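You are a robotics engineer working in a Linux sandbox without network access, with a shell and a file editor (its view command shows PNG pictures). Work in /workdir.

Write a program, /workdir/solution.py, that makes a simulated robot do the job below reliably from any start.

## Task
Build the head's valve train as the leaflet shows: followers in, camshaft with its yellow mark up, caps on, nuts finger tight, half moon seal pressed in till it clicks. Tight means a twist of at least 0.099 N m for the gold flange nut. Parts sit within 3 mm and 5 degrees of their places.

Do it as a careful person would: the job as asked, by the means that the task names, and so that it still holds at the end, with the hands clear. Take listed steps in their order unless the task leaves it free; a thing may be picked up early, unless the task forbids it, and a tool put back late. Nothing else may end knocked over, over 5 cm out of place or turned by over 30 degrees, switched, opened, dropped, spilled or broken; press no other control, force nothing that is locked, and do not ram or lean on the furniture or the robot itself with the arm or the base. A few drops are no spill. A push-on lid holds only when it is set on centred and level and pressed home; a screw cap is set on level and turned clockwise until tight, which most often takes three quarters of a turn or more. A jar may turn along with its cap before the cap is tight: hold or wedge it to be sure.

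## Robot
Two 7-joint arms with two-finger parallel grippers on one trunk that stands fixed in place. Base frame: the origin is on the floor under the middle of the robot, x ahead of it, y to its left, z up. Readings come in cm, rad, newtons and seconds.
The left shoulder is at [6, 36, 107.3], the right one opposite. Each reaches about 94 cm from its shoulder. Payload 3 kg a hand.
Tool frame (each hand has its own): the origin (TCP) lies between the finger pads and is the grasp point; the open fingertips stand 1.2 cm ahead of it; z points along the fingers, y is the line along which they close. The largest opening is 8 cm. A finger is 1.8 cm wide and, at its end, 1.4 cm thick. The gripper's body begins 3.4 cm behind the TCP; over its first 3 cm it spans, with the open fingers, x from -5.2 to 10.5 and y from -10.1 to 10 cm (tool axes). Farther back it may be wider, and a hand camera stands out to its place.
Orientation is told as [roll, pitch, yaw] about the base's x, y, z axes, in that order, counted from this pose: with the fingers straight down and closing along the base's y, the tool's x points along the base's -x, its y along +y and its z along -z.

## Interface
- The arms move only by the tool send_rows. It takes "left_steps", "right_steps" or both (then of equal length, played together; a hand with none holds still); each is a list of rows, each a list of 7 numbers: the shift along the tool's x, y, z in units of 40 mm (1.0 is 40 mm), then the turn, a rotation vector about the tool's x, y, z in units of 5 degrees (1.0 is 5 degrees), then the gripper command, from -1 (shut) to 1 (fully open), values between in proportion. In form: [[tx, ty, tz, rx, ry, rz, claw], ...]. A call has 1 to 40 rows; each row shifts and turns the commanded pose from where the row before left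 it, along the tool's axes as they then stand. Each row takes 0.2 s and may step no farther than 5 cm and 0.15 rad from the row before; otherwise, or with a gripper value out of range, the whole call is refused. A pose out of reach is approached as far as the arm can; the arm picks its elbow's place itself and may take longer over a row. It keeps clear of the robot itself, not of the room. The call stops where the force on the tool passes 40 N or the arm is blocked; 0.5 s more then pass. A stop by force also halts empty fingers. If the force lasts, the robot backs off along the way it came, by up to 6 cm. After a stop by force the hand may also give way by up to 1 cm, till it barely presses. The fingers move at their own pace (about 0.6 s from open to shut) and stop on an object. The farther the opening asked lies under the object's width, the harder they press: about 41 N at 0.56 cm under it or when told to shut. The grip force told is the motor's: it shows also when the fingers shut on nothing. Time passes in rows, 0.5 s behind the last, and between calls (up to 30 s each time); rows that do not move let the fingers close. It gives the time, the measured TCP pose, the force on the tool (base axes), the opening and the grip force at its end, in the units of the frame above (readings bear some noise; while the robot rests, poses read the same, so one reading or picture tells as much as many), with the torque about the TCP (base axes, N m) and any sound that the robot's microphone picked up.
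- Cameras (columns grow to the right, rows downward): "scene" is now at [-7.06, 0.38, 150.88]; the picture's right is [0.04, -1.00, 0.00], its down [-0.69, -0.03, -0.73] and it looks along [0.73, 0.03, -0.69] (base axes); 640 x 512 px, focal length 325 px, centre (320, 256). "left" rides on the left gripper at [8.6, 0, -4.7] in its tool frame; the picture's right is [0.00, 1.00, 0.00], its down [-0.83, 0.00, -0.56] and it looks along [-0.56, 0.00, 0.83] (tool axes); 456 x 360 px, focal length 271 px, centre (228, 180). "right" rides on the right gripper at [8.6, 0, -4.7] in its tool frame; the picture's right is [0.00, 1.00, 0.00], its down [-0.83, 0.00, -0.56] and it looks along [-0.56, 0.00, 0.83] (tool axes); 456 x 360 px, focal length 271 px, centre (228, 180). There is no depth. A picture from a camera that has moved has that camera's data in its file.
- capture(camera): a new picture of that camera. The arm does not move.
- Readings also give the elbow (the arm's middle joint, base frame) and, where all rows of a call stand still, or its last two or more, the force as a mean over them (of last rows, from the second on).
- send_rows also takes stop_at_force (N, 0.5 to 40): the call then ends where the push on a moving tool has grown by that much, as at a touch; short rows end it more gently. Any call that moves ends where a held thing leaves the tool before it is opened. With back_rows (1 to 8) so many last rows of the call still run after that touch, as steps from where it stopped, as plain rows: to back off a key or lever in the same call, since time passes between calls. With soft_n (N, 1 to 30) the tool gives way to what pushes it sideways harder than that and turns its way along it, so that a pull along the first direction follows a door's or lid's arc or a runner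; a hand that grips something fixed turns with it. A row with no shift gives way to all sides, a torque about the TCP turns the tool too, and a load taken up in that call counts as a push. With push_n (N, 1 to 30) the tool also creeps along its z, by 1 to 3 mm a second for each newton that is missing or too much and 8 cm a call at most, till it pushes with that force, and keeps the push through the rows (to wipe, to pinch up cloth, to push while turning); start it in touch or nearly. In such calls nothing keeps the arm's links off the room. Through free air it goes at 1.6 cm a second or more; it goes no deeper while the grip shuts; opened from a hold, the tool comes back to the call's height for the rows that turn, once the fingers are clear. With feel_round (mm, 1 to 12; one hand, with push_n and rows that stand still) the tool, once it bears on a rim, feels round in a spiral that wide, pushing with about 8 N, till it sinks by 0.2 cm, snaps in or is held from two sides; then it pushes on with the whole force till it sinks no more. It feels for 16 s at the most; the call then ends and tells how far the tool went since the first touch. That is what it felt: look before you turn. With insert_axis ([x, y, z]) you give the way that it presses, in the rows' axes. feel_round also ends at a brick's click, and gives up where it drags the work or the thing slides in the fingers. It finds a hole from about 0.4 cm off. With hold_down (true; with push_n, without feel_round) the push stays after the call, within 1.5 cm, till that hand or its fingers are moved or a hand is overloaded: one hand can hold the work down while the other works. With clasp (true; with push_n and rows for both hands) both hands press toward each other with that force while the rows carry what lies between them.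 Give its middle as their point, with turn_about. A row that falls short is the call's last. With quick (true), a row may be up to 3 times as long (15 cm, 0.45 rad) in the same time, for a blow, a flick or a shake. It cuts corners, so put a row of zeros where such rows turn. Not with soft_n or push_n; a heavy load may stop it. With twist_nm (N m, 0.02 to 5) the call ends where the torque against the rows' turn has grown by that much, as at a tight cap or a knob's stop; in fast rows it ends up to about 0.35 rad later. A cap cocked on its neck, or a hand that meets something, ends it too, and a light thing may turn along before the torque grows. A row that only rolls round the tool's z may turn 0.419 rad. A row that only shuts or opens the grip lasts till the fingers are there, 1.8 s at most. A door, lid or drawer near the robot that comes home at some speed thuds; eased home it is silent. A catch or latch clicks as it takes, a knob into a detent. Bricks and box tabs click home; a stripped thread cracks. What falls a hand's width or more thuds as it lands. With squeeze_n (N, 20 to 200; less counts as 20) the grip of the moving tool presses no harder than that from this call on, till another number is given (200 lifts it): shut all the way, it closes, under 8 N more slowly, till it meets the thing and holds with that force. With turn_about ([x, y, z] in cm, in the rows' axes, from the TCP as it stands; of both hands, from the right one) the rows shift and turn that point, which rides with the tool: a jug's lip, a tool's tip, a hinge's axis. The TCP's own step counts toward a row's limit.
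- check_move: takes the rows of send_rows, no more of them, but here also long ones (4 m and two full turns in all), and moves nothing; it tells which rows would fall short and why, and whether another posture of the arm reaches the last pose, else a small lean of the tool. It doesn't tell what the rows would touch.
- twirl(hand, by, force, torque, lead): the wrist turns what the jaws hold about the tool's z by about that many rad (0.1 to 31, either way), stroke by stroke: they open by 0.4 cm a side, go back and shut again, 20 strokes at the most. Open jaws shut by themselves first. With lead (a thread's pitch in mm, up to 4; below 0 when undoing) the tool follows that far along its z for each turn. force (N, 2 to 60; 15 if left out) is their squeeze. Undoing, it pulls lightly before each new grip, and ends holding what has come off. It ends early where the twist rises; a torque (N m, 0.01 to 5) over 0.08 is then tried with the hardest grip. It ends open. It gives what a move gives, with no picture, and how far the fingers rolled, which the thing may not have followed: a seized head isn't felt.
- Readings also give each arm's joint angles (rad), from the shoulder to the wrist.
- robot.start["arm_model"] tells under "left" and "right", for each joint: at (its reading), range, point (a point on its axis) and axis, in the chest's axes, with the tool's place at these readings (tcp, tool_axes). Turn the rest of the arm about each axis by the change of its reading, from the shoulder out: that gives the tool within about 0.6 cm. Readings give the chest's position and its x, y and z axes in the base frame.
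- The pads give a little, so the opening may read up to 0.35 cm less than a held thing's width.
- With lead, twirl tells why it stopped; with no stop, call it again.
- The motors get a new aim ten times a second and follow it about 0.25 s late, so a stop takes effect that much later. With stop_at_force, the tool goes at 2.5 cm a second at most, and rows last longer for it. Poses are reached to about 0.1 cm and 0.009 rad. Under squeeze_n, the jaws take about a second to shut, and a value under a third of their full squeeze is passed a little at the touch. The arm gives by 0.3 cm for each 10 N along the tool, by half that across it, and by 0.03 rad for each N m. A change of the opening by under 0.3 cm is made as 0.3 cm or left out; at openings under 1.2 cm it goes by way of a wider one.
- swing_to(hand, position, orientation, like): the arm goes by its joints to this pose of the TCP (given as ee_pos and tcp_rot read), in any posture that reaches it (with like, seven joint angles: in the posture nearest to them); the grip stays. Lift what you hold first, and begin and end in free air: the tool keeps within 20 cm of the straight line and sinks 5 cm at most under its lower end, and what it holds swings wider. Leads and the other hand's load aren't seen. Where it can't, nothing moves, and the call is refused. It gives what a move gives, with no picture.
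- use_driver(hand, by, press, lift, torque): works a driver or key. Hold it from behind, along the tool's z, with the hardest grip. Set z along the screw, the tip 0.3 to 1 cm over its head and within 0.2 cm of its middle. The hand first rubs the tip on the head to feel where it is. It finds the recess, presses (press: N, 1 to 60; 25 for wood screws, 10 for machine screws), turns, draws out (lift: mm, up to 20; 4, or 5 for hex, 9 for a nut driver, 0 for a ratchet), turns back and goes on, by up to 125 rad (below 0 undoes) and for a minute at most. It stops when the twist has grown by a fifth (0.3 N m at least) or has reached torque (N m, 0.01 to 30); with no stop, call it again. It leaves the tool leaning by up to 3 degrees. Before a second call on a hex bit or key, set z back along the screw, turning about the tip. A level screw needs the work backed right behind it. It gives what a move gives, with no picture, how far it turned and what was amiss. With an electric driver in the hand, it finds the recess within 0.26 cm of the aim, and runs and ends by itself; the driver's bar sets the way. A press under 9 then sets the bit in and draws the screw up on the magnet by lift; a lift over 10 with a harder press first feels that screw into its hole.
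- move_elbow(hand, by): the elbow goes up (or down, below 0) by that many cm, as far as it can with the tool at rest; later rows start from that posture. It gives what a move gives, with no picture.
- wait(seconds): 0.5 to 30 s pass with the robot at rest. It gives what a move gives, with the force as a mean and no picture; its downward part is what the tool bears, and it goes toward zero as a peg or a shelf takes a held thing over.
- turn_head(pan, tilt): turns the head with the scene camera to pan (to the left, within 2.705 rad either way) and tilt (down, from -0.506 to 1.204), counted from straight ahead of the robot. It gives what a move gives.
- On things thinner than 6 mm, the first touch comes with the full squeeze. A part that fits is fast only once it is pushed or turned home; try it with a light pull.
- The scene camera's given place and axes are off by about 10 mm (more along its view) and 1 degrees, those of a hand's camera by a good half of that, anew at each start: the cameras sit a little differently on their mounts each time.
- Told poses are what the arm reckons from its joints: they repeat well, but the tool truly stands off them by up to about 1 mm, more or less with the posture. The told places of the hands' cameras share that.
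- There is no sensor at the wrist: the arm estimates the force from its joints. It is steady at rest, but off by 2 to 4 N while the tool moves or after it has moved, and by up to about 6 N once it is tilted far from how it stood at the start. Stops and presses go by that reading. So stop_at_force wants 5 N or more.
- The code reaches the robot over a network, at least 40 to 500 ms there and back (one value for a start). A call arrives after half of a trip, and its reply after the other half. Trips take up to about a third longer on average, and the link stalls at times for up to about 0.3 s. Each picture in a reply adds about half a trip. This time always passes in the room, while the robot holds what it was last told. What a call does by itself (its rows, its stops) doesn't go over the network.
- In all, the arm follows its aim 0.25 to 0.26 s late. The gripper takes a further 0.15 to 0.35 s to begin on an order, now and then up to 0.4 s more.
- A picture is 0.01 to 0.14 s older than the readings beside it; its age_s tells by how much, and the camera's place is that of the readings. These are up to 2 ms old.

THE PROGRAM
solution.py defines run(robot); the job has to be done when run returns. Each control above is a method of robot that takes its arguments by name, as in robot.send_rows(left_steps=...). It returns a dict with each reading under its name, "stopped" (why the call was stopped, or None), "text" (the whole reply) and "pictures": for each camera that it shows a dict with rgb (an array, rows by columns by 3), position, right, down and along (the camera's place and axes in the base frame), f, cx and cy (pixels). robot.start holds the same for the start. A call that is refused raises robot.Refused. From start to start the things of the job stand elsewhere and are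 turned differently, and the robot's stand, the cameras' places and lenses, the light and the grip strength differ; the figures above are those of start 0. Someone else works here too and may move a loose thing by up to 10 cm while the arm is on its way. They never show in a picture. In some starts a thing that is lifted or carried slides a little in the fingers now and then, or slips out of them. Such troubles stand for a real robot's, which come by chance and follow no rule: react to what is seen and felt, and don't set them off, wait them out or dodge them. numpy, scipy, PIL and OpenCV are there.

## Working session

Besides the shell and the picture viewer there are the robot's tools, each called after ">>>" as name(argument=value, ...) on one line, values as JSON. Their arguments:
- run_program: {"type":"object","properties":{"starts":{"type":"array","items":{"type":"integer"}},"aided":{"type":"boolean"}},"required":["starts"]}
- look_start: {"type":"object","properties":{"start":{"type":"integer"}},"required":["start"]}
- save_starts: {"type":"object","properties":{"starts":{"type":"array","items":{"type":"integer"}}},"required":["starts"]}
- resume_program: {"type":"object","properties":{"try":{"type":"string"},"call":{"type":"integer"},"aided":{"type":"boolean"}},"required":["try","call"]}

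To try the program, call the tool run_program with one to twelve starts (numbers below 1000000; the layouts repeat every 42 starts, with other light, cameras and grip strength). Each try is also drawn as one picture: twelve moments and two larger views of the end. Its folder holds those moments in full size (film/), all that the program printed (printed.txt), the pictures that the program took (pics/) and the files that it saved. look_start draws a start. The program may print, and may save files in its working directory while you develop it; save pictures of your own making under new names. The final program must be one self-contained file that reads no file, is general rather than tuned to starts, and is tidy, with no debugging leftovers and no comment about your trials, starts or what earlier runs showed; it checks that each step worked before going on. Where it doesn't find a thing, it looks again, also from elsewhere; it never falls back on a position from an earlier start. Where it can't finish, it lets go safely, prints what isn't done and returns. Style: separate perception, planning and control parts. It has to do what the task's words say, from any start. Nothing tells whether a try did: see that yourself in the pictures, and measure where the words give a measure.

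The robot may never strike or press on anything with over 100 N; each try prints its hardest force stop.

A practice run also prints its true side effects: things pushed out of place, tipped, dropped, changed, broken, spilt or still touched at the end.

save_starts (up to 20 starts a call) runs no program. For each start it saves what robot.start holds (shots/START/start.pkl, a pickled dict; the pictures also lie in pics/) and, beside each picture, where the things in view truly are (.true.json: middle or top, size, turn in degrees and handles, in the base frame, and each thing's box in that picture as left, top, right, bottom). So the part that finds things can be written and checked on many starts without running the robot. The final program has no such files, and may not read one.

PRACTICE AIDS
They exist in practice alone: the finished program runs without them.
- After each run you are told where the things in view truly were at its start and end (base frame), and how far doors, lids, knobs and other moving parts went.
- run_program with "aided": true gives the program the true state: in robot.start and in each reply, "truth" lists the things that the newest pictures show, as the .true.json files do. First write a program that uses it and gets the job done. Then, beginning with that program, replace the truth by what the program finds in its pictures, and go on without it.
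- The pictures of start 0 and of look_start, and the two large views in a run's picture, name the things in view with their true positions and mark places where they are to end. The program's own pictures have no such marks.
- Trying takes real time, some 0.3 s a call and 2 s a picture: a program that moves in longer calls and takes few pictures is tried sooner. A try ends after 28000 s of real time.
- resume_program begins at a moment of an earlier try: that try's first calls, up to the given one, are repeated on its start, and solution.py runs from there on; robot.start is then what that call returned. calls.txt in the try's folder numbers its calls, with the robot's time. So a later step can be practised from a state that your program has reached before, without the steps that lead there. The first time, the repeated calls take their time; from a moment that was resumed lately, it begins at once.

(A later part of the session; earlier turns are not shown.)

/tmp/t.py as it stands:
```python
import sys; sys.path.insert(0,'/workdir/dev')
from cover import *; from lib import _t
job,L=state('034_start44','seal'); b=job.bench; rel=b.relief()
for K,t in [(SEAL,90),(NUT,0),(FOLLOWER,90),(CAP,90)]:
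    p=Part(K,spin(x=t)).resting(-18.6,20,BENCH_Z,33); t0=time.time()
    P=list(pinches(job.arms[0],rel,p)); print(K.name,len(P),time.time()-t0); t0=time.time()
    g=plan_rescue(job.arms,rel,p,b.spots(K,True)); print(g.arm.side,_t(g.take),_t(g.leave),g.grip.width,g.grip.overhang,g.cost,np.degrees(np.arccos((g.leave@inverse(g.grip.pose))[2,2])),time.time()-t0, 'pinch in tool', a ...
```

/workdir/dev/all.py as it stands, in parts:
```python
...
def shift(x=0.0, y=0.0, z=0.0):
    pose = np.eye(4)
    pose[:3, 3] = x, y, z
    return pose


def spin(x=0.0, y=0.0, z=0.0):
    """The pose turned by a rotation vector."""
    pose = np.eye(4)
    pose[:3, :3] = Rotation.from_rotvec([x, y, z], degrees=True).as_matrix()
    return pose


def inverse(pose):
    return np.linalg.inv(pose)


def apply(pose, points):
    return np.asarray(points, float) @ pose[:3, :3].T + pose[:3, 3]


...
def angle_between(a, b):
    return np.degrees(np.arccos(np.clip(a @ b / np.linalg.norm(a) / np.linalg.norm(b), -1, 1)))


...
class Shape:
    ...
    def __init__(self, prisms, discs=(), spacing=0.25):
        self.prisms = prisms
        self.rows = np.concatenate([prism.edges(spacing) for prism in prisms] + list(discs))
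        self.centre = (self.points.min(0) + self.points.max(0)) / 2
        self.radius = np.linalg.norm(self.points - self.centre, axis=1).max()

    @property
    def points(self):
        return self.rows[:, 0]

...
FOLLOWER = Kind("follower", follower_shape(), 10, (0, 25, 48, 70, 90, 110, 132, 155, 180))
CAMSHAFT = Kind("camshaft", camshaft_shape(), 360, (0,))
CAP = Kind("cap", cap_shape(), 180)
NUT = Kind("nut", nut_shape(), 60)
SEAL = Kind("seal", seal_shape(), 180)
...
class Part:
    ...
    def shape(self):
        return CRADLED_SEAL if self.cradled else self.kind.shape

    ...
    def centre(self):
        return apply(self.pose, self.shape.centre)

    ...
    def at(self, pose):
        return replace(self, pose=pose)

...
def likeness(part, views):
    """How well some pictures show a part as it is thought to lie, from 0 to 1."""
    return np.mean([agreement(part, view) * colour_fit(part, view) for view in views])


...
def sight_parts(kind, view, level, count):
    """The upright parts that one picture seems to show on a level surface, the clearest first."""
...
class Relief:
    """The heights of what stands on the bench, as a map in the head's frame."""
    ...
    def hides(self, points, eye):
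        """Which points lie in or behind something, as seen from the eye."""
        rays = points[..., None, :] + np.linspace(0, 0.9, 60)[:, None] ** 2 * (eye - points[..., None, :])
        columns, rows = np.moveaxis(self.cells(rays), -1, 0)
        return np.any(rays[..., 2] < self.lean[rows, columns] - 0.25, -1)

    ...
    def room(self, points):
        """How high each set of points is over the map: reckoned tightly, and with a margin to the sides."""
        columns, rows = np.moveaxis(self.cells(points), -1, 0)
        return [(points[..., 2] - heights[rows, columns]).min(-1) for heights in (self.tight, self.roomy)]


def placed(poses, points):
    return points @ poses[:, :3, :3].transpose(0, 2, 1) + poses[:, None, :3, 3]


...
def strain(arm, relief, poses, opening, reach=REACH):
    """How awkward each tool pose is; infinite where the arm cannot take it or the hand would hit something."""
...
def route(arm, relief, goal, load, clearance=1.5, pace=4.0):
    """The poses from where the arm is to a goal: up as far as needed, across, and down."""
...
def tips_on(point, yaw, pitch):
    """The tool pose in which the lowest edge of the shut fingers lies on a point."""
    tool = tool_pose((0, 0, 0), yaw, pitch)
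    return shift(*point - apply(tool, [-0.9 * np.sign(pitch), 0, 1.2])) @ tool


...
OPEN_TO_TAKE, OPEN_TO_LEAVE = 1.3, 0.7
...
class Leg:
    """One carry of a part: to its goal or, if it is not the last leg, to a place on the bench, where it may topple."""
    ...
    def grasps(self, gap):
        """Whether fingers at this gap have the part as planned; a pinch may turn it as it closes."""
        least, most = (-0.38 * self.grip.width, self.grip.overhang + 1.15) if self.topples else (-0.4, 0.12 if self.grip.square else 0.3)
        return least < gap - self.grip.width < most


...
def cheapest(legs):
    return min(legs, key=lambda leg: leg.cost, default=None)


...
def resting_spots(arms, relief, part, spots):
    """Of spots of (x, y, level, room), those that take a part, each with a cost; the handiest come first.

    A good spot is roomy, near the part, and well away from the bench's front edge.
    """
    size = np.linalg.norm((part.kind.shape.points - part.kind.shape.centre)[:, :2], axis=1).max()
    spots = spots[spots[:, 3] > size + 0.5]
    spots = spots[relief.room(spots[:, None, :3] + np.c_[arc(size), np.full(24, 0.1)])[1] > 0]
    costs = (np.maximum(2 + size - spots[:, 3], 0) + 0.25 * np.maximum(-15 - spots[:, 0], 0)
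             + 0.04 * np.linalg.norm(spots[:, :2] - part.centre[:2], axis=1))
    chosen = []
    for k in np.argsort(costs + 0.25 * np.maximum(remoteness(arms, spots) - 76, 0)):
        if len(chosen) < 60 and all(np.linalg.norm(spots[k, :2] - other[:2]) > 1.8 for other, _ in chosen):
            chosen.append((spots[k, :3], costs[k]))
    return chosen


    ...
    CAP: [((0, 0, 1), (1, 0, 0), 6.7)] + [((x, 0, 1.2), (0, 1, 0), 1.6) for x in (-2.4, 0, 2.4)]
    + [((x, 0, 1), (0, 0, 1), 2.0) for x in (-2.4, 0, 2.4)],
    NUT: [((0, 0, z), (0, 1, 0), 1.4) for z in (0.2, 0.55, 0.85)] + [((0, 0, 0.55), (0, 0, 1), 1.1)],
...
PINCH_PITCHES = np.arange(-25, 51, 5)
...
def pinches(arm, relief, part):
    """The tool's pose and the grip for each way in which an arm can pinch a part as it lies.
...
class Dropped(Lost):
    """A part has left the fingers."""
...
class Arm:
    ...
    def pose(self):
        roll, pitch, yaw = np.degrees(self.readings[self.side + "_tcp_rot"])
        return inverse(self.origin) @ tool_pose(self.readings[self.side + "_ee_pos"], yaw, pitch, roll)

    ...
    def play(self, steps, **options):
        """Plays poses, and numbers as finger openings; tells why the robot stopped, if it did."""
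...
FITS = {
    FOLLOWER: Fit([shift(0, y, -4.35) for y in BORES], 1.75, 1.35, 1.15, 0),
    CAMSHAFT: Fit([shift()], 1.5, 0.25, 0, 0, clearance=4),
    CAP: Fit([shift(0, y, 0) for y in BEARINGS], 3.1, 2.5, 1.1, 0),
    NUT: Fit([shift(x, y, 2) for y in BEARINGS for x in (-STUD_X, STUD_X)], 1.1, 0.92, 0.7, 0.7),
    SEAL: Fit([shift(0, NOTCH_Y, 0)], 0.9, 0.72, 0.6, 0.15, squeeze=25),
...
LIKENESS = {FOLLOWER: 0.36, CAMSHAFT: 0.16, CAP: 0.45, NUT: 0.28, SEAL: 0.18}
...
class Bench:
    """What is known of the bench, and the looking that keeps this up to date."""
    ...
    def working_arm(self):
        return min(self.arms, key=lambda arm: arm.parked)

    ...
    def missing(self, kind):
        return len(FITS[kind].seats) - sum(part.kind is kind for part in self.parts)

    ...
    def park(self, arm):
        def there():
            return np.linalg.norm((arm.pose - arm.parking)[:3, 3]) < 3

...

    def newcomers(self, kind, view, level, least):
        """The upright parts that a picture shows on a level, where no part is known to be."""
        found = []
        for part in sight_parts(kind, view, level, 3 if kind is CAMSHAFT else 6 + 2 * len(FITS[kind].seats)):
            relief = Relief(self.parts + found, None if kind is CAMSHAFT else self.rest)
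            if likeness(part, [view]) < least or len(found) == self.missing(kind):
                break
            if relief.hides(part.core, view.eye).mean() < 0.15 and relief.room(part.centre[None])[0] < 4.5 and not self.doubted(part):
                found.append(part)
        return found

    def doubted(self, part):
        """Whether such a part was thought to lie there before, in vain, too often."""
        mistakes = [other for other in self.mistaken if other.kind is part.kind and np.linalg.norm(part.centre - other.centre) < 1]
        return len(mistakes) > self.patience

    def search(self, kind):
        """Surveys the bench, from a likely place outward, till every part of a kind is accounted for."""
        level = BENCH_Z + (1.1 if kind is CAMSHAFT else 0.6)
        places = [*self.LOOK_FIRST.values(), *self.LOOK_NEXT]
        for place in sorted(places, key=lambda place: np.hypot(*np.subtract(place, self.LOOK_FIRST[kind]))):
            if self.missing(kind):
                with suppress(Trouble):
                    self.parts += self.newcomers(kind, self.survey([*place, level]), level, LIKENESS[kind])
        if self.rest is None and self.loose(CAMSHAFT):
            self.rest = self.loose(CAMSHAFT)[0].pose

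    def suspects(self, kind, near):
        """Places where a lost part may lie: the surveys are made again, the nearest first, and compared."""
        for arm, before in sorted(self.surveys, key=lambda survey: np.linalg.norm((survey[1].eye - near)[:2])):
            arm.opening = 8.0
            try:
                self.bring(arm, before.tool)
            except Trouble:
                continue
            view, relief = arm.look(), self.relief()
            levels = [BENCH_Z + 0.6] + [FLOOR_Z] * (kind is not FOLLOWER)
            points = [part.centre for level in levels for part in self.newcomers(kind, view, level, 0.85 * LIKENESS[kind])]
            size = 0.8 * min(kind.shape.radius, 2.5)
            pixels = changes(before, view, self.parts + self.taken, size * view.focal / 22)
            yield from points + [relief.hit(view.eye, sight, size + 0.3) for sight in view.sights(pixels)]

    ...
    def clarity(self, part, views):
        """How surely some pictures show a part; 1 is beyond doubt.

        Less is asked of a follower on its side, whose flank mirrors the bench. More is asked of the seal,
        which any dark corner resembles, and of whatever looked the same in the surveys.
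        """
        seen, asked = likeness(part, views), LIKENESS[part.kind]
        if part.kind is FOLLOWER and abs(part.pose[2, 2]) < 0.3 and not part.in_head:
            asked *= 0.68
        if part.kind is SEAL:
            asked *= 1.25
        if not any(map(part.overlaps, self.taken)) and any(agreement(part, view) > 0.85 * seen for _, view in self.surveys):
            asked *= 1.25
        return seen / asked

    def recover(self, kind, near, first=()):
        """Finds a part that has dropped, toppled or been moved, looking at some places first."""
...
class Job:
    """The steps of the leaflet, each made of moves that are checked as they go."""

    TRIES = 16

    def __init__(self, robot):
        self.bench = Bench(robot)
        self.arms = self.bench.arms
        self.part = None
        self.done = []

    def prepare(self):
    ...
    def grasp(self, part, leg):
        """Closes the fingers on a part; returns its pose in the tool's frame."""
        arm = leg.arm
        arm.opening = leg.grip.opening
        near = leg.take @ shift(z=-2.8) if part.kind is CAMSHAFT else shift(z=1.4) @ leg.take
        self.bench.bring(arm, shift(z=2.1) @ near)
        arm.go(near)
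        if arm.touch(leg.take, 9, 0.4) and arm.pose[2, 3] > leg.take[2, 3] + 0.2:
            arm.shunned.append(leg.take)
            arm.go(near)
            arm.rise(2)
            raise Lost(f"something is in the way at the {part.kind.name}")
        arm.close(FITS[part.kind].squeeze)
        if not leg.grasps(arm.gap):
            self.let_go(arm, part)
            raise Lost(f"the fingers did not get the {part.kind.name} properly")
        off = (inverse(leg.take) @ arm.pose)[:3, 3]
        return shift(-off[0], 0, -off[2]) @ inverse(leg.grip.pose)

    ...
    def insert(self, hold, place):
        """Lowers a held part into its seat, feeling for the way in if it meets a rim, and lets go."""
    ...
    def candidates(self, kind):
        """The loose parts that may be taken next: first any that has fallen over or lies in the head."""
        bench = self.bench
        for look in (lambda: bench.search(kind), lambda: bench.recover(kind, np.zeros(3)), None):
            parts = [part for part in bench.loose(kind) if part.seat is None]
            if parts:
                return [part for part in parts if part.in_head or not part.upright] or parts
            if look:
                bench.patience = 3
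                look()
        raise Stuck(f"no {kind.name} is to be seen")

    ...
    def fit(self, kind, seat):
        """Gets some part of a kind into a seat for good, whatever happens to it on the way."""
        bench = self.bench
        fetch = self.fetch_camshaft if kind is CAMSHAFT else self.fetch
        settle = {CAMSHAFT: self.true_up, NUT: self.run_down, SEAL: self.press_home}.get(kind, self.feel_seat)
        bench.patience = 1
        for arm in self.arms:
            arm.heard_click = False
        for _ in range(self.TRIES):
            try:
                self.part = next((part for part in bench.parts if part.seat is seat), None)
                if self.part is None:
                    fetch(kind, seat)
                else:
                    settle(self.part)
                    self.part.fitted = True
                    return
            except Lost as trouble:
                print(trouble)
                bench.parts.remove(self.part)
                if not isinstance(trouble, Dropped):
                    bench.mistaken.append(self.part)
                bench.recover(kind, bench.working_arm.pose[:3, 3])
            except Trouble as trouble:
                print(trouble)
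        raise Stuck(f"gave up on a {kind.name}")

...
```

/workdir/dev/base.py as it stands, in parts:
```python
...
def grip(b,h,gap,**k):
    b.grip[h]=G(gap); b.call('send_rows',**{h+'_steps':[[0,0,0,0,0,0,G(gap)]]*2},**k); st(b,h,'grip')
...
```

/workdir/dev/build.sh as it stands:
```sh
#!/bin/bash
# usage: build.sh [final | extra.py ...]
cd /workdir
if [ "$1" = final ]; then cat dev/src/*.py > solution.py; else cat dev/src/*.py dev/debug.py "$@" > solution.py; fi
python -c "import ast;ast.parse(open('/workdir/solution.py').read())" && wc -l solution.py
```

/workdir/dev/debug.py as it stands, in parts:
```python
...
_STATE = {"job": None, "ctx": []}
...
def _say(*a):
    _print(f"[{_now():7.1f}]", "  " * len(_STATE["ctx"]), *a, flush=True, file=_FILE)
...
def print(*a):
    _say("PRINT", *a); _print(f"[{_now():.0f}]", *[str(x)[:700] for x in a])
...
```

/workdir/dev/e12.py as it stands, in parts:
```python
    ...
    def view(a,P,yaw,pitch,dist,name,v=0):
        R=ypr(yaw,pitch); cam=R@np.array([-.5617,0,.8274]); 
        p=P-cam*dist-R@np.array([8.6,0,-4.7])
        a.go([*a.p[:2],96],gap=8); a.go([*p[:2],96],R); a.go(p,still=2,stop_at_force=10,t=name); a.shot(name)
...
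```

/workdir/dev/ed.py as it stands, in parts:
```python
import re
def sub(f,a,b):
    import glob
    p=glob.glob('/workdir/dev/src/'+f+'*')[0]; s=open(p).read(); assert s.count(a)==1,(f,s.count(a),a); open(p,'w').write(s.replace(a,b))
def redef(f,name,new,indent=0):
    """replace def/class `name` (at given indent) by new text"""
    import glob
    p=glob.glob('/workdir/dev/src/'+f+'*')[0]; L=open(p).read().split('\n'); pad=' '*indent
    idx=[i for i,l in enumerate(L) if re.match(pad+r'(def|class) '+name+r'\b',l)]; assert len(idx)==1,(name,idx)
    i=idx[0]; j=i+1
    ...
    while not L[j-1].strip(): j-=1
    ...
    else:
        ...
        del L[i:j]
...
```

```bash
cd /workdir/dev; cat > /tmp/e.py <<'E'
exec(open('/workdir/dev/ed.py').read())
sub('e_','''[((x, 0, 1), (0, 0, 1), 2.0) for x in (-2.4, 0, 2.4)]''','''[((x, 0, 1), (0, 0, 1), 2.0) for x in (-2.4, 2.4)]''')
sub('e_','''    size = np.linalg.norm((part.kind.shape.points - part.kind.shape.centre)[:, :2], axis=1).max()
''','''    size = part.kind.shape.girth
''')
sub('a_','''        self.radius = np.linalg.norm(self.points - self.centre, axis=1).max()
''','''        self.radius = np.linalg.norm(self.points - self.centre, axis=1).max()
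        self.girth = np.linalg.norm((self.points - self.centre)[:, :2], axis=1).max()
''')
redef('e_','plan_rescue','''
def righting_cost(arms, relief, part, places):
    """For each frame in which a part is left to fall on its side, how awkward it will be to stand it up from there."""
    x, y, _ = -part.pose[:3, 2]
    tools = places @ spin(z=np.degrees(np.arctan2(y, x))) @ tips_on(np.array([-0.5, 0, 0.15]), 0, -20)
    opening = min(8, 2 * part.shape.girth + OPEN_TO_TAKE)
    return np.minimum(12, np.min([strain(arm, relief, tools, opening) for arm in arms], 0))


def plan_rescue(arms, relief, part, spots):
    """A leg that takes a fallen or hemmed-in part to a free spot and leaves it as upright as the hand can, or None."""
    spots = resting_spots(arms, relief, part, spots)[:25]
    places = np.array([shift(*spot) @ spin(z=yaw) for spot, _ in spots for yaw in range(0, 360, 30)])
    legs = []
    for arm in arms if spots else []:
        options = list(pinches(arm, relief, part))
        in_tool = inverse(np.reshape([grip.pose for _, grip in options], (-1, 4, 4)))
        for pitch in PINCH_PITCHES if options else []:
            lean = tips_on(np.zeros(3), 0, pitch)
            tilts = np.degrees(np.arccos(np.clip((lean @ in_tool)[:, 2, 2], -1, 1)))
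            falls = placed(lean @ in_tool, part.shape.points[::3])[..., 2].min(1)
            flaws = np.interp(tilts, (0, 15, 50, 180), (0, 1, 9, 24)) + 2 * np.maximum(falls, 0) + (pitch / 45) ** 2
            flaws += [grip.cost for _, grip in options]
            k = flaws.argmin()
            (take, grip), held = options[k], part.at(lean @ in_tool[k])
            leaves = places @ shift(*-held.centre[:2], -min(falls[k], -0.05)) @ lean
            costs = flaws[k] + strain(arm, relief, leaves, grip.opening) + np.repeat([each for _, each in spots], 12)
            if tilts[k] > 20:
                costs += min(1, tilts[k] / 20 - 1) * righting_cost(arms, relief, held, places)
            if np.isfinite(costs.min()):
                legs.append(Leg(arm, grip, take, leaves[costs.argmin()], False, costs.min(), True))
    return cheapest(legs)
''')
redef('g_','newcomers','''
    def newcomers(self, kind, view, level, least):
        """The upright parts that a picture shows on a level, where no part is known to be; the clearest first."""
        found = []
        for part in sight_parts(kind, view, level, 3 if kind is CAMSHAFT else 6 + 2 * len(FITS[kind].seats)):
            if likeness(part, [view]) < least:
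                break
            known = self.parts + found
            relief = Relief(known, None if kind is CAMSHAFT else self.rest)
            in_line = any(other.kind is kind and angle_between(part.centre - view.eye, other.centre - view.eye) < 1.5 for other in known)
            rests = relief.hides(part.core, view.eye).mean() < 0.15 and relief.room(part.centre[None])[0] < 4.5
            if rests and not in_line and not self.doubted(part):
                found.append(part)
        return found
''',4)
sub('g_','''level]), level, LIKENESS[kind])
''','''level]), level, LIKENESS[kind])[:self.missing(kind)]
''')
sub('g_','''for part in self.newcomers(kind, view, level, 0.85 * LIKENESS[kind])]''','''for part in self.newcomers(kind, view, level, 0.85 * LIKENESS[kind])[:2]]''')
sub('g_','''        Less is asked of a follower on its side, whose flank mirrors the bench. More is asked of the seal,
        which any dark corner resembles, and of whatever looked the same in the surveys.
''','''        Less is asked of a follower or a cap on its side, whose flank mirrors the bench. More is asked of
        the seal, which any dark corner resembles, and of whatever looked the same in the surveys.
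''')
sub('g_','''        if part.kind is FOLLOWER and abs(part.pose[2, 2]) < 0.3 and not part.in_head:
            asked *= 0.68
''','''        if abs(part.pose[2, 2]) < 0.3 and not part.in_head:
            asked *= {FOLLOWER: 0.68, CAP: 0.8}.get(part.kind, 1)
''')
sub('g_','''leg.take[2, 3] + 0.2:
            arm.shunned.append(leg.take)
''','''leg.take[2, 3] + (1.0 if leg.topples else 0.2):
            arm.shunned.append(leg.take)
''')
sub('g_','''        if not leg.grasps(arm.gap):
''','''        if not leg.grasps(arm.gap):
            arm.shunned.append(leg.take)
''')
sub('g_','''bench.patience = 3''','''bench.patience = 5''')
sub('g_','''TRIES = 16''','''TRIES = 24''')
sub('g_','''bench.recover(kind, bench.working_arm.pose[:3, 3])''','''bench.recover(kind, bench.working_arm.pose[:3, 3], [self.part.centre])''')
E
python /tmp/e.py; python /tmp/t.py; cat > /tmp/t6.py <<'E'
import sys; sys.path.insert(0,'/workdir/dev')
from lib import *; from lib import _t
import re
# phantom scores of cap on its side / true ones
for f in sorted(glob.glob('/workdir/runs/03[456]*/log.txt')):
    T=open(f).read().split('\n')
    for i,l in enumerate(T):
        m=re.search(r'IDENT (cap|nut|seal) \[(.*?)\] \[(.*?)\] -> \[(.*?)\] tilt (\d+) TRUE (.*)',l)
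        if not m: continue
        sc=[float(re.search(r'\[([\d.]+),',x[10:])[1]) for x in T[i:i+12] if '< inspect' in x]
        c=np.array(m[4].split(),float); tr=[np.array(a.split(),float) for a in re.findall(r"'\[(.*?)\] tilt",m[6])]
        ok=any(np.linalg.norm(t-c)<.7 for t in tr)
        if sc: print(m[1],'TRUE' if ok else 'phantom','side' if 70<int(m[5])<110 else 'flat',round(sc[0],2),f.split('/')[-2],c)
E
python /tmp/t6.py > /tmp/id.txt; for k in cap nut seal; do for t in TRUE phantom; do for p in side flat; do echo $k $t $p $(grep "^$k $t $p" /tmp/id.txt | wc -l) : $(grep "^$k $t $p" /tmp/id.txt | cut -d' ' -f4 | sort -n $( [ $t = phantom ] && echo -r ) | head -12); done; done; done
```

```text
seal 1557 0.19839096069335938
right (-18.3 19.6 -10.6|123 -10 0) (-18.8 -0.2 -9.1|90 50 0) 3.35 0.0 11.234217897213954 30.00000000000003 1.9101197719573975 pinch in tool [-0.356  0.     0.904]
nut 5369 0.5548386573791504
left (-18.6 20.0 -10.6|-27 5 -0) (-16.2 21.2 -10.6|0 5 0) 1.4 0.0 0.730876403106992 8.537736462515939e-07 2.0921435356140137 pinch in tool [-0.068 -0.     0.871]
follower 4479 0.5441842079162598
right (-18.6 20.0 -10.0|123 -15 0) (-20.2 22.0 -9.9|150 45 0) 3.0 0.0 9.853576912588693 29.999999999999993 2.7036757469177246 pinch in tool [ 0.138 -0.     0.597]
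cap 1229 0.30542469024658203
left (-18.6 20.0 -10.2|-57 25 -0) (-17.7 23.7 -10.0|180 -25 0) 6.7 0.0 13.40153817328826 40.00000000000001 1.4065923690795898 pinch in tool [-0.427 -0.     0.99 ]
cap TRUE side 14 : 0.75 0.81 0.83 0.86 0.87 0.91 0.91 0.93 0.96 0.98 1.01 1.02
cap TRUE flat 22 : 1.19 1.2 1.22 1.31 1.35 1.36 1.4 1.43 1.43 1.46 1.5 1.53
cap phantom side 103 : 0.95 0.62 0.61 0.61 0.6 0.56 0.55 0.55 0.54 0.5 0.49 0.47
cap phantom flat 72 : 0.66 0.65 0.58 0.58 0.54 0.52 0.5 0.47 0.47 0.47 0.46 0.46
nut TRUE side 0 :
nut TRUE flat 13 : 1.3 1.56 1.74 1.77 1.89 1.93 1.94 1.94 1.98 2.01 2.04 2.07
nut phantom side 3 : 0.3 0.22 0.0
nut phantom flat 9 : 0.29 0.23 0.16 0.0 0.0 0.0 0.0 0.0 0.0
seal TRUE side 8 : 1.23 1.31 1.33 1.34 1.4 1.51 2.0 2.01
seal TRUE flat 19 : 0.62 0.66 0.7 0.96 1.09 1.11 1.12 1.2 1.23 1.23 1.24 1.26
seal phantom side 86 : 1.49 1.33 1.2 1.18 1.1 1.09 1.06 1.03 1.02 1.02 1.0 0.96
seal phantom flat 130 : 1.36 1.36 1.32 1.25 1.17 1.15 1.15 1.14 1.14 1.14 1.08 1.06
```

```bash
cd /workdir/dev; cat > /tmp/e.py <<'E'
exec(open('/workdir/dev/ed.py').read())
sub('g_','''        if abs(part.pose[2, 2]) < 0.3 and not part.in_head:
            asked *= {FOLLOWER: 0.68, CAP: 0.8}.get(part.kind, 1)
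''','''        if part.kind in (FOLLOWER, CAP) and abs(part.pose[2, 2]) < 0.3 and not part.in_head:
            asked *= 0.69
''')
E
python /tmp/e.py; grep "^seal phantom" /tmp/id.txt | sort -k4 -n -r | head -32; grep "^seal TRUE" /tmp/id.txt | sort -k4 -n | head -8
```

```text
seal phantom side 1.49 035_start15 [ -0.47 -12.64  -2.87]
seal phantom flat 1.36 035_start30 [  7.45 -24.74 -11.42]
seal phantom flat 1.36 035_start15 [-12.06 -15.75 -11.32]
seal phantom side 1.33 035_start30 [ 0.57 -2.32 -2.87]
seal phantom flat 1.32 035_start30 [-0.34 -6.45 -2.71]
seal phantom flat 1.25 035_start15 [  4.1   38.24 -10.69]
seal phantom side 1.2 035_start15 [ -0.12 -12.9   -2.79]
seal phantom side 1.18 035_start30 [ 0.67 -2.35 -2.8 ]
seal phantom flat 1.17 035_start15 [-0.51 12.38 -2.89]
seal phantom flat 1.15 035_start30 [ -4.99 -13.29  -0.99]
seal phantom flat 1.15 035_start30 [  7.41 -24.75 -11.4 ]
seal phantom flat 1.14 035_start30 [-0.44 12.51 -2.9 ]
seal phantom flat 1.14 035_start30 [ -4.99 -13.44  -0.77]
seal phantom flat 1.14 035_start30 [  6.41  35.24 -11.34]
seal phantom side 1.1 035_start30 [ 0.11 -3.32 -2.8 ]
seal phantom side 1.09 035_start15 [-0.47  7.23 -2.85]
seal phantom flat 1.08 035_start8 [ -4.92 -13.48  -0.8 ]
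seal phantom side 1.06 035_start8 [ 10.8  -22.35 -11.48]
seal phantom flat 1.06 035_start8 [ -5.02 -13.12  -2.19]
seal phantom flat 1.06 035_start4 [-13.86  14.35  -9.22]
seal phantom flat 1.05 036_start26 [ -4.93 -13.52  -0.87]
seal phantom flat 1.04 035_start4 [-14.95   9.06  -8.92]
seal phantom flat 1.04 035_start30 [-0.5  12.4  -2.81]
seal phantom flat 1.04 035_start15 [-12.02 -15.59  -9.87]
seal phantom side 1.03 035_start8 [ -4.84  34.78 -11.14]
seal phantom flat 1.03 035_start30 [-2.13 -2.   -0.24]
seal phantom flat 1.03 035_start30 [-2.1  -2.   -0.22]
seal phantom side 1.02 036_start26 [ 11.02 -18.37 -11.69]
seal phantom side 1.02 035_start30 [ 0.01 -3.36 -2.84]
seal phantom flat 1.01 035_start4 [-14.82   9.04  -9.12]
seal phantom flat 1.01 035_start4 [-13.86  14.35  -9.3 ]
seal phantom flat 1.01 035_start15 [-12.2  -15.45  -9.8 ]
seal TRUE flat 0.62 035_start15 [-11.74 -14.94 -10.81]
seal TRUE flat 0.66 035_start15 [-11.55 -14.85 -10.98]
seal TRUE flat 0.7 035_start15 [-11.67 -14.91 -10.92]
seal TRUE flat 0.96 036_start13 [  6.   -16.5  -11.47]
seal TRUE flat 1.09 036_start29 [ -4.93 -23.23 -10.48]
seal TRUE flat 1.11 036_start22 [ -9.39   8.64 -11.21]
seal TRUE flat 1.12 036_start10 [  6.78 -25.23 -10.36]
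seal TRUE flat 1.2 035_start4 [  6.23 -21.92 -10.33]
```

```bash
cd /workdir/dev; cat x_fol.py; cat > x_force.py <<'E'

_bring = Bench.bring
_rng = {}
SEED, RATE, FAILS, NOWAYS, CPU_CAP = 7, 0.45, 0, 2, 800
def _bring2(self, arm, goal, hold=None):
    rng = _rng.setdefault(0, np.random.default_rng(int(abs(self.arms[0].origin[0, 3]) * 1e4) % 9973 + SEED)) if hold else None
    if hold and not getattr(hold, "spared", False) and not _STATE.get("rescuing") and _STATE.get("drops", 0) < 4 and rng.random() < RATE:
        _STATE["drops"] = _STATE.get("drops", 0) + 1
        way = route(arm, self.relief(hold.part), goal, apply(hold.pose, hold.part.shape.points[::3]), FITS[hold.part.kind].clearance, 2.6)
        k = min(len(way), int(rng.uniform(2, 15))); opened = arm.gap + 0.9
        for each in self.arms:
            if each is not arm: self.park(each)
        arm.play(way[:k] + [opened] + [way[min(k, len(way) - 1)]] * 3)
        _say("DROP", hold.part.kind.name, "from", hold.part.centre, "at", arm.pose[:3, 3])
        raise Dropped("forced drop")
    if hold: hold.spared = True
    return _bring(self, arm, goal, hold)
Bench.bring = _bring2
_move = Job.move
def _move2(self, part, leg):
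    _STATE["rescuing"] = leg.topples
    return _move(self, part, leg)
Job.move = _move2
def _build(self):
    self.prepare()
    for seat in FITS[FOLLOWER].seats:
        try: self.fit(FOLLOWER, seat); self.done.append(FOLLOWER)
        except Stuck as s:
            print("STUCK", s); raise
    self.done += [CAMSHAFT, SEAL] + [CAP] * 3 + [NUT] * 6
Job.build = _build
E
./build.sh dev/x_ident.py dev/x_force.py
```

```text
for _k in (CAMSHAFT, CAP, NUT, SEAL): FITS[_k] = replace(FITS[_k])
def _build(self):
    self.prepare()
    for seat in FITS[FOLLOWER].seats:
        self.fit(FOLLOWER, seat); self.done.append(FOLLOWER)
Job.build = _build
2353 solution.py
```

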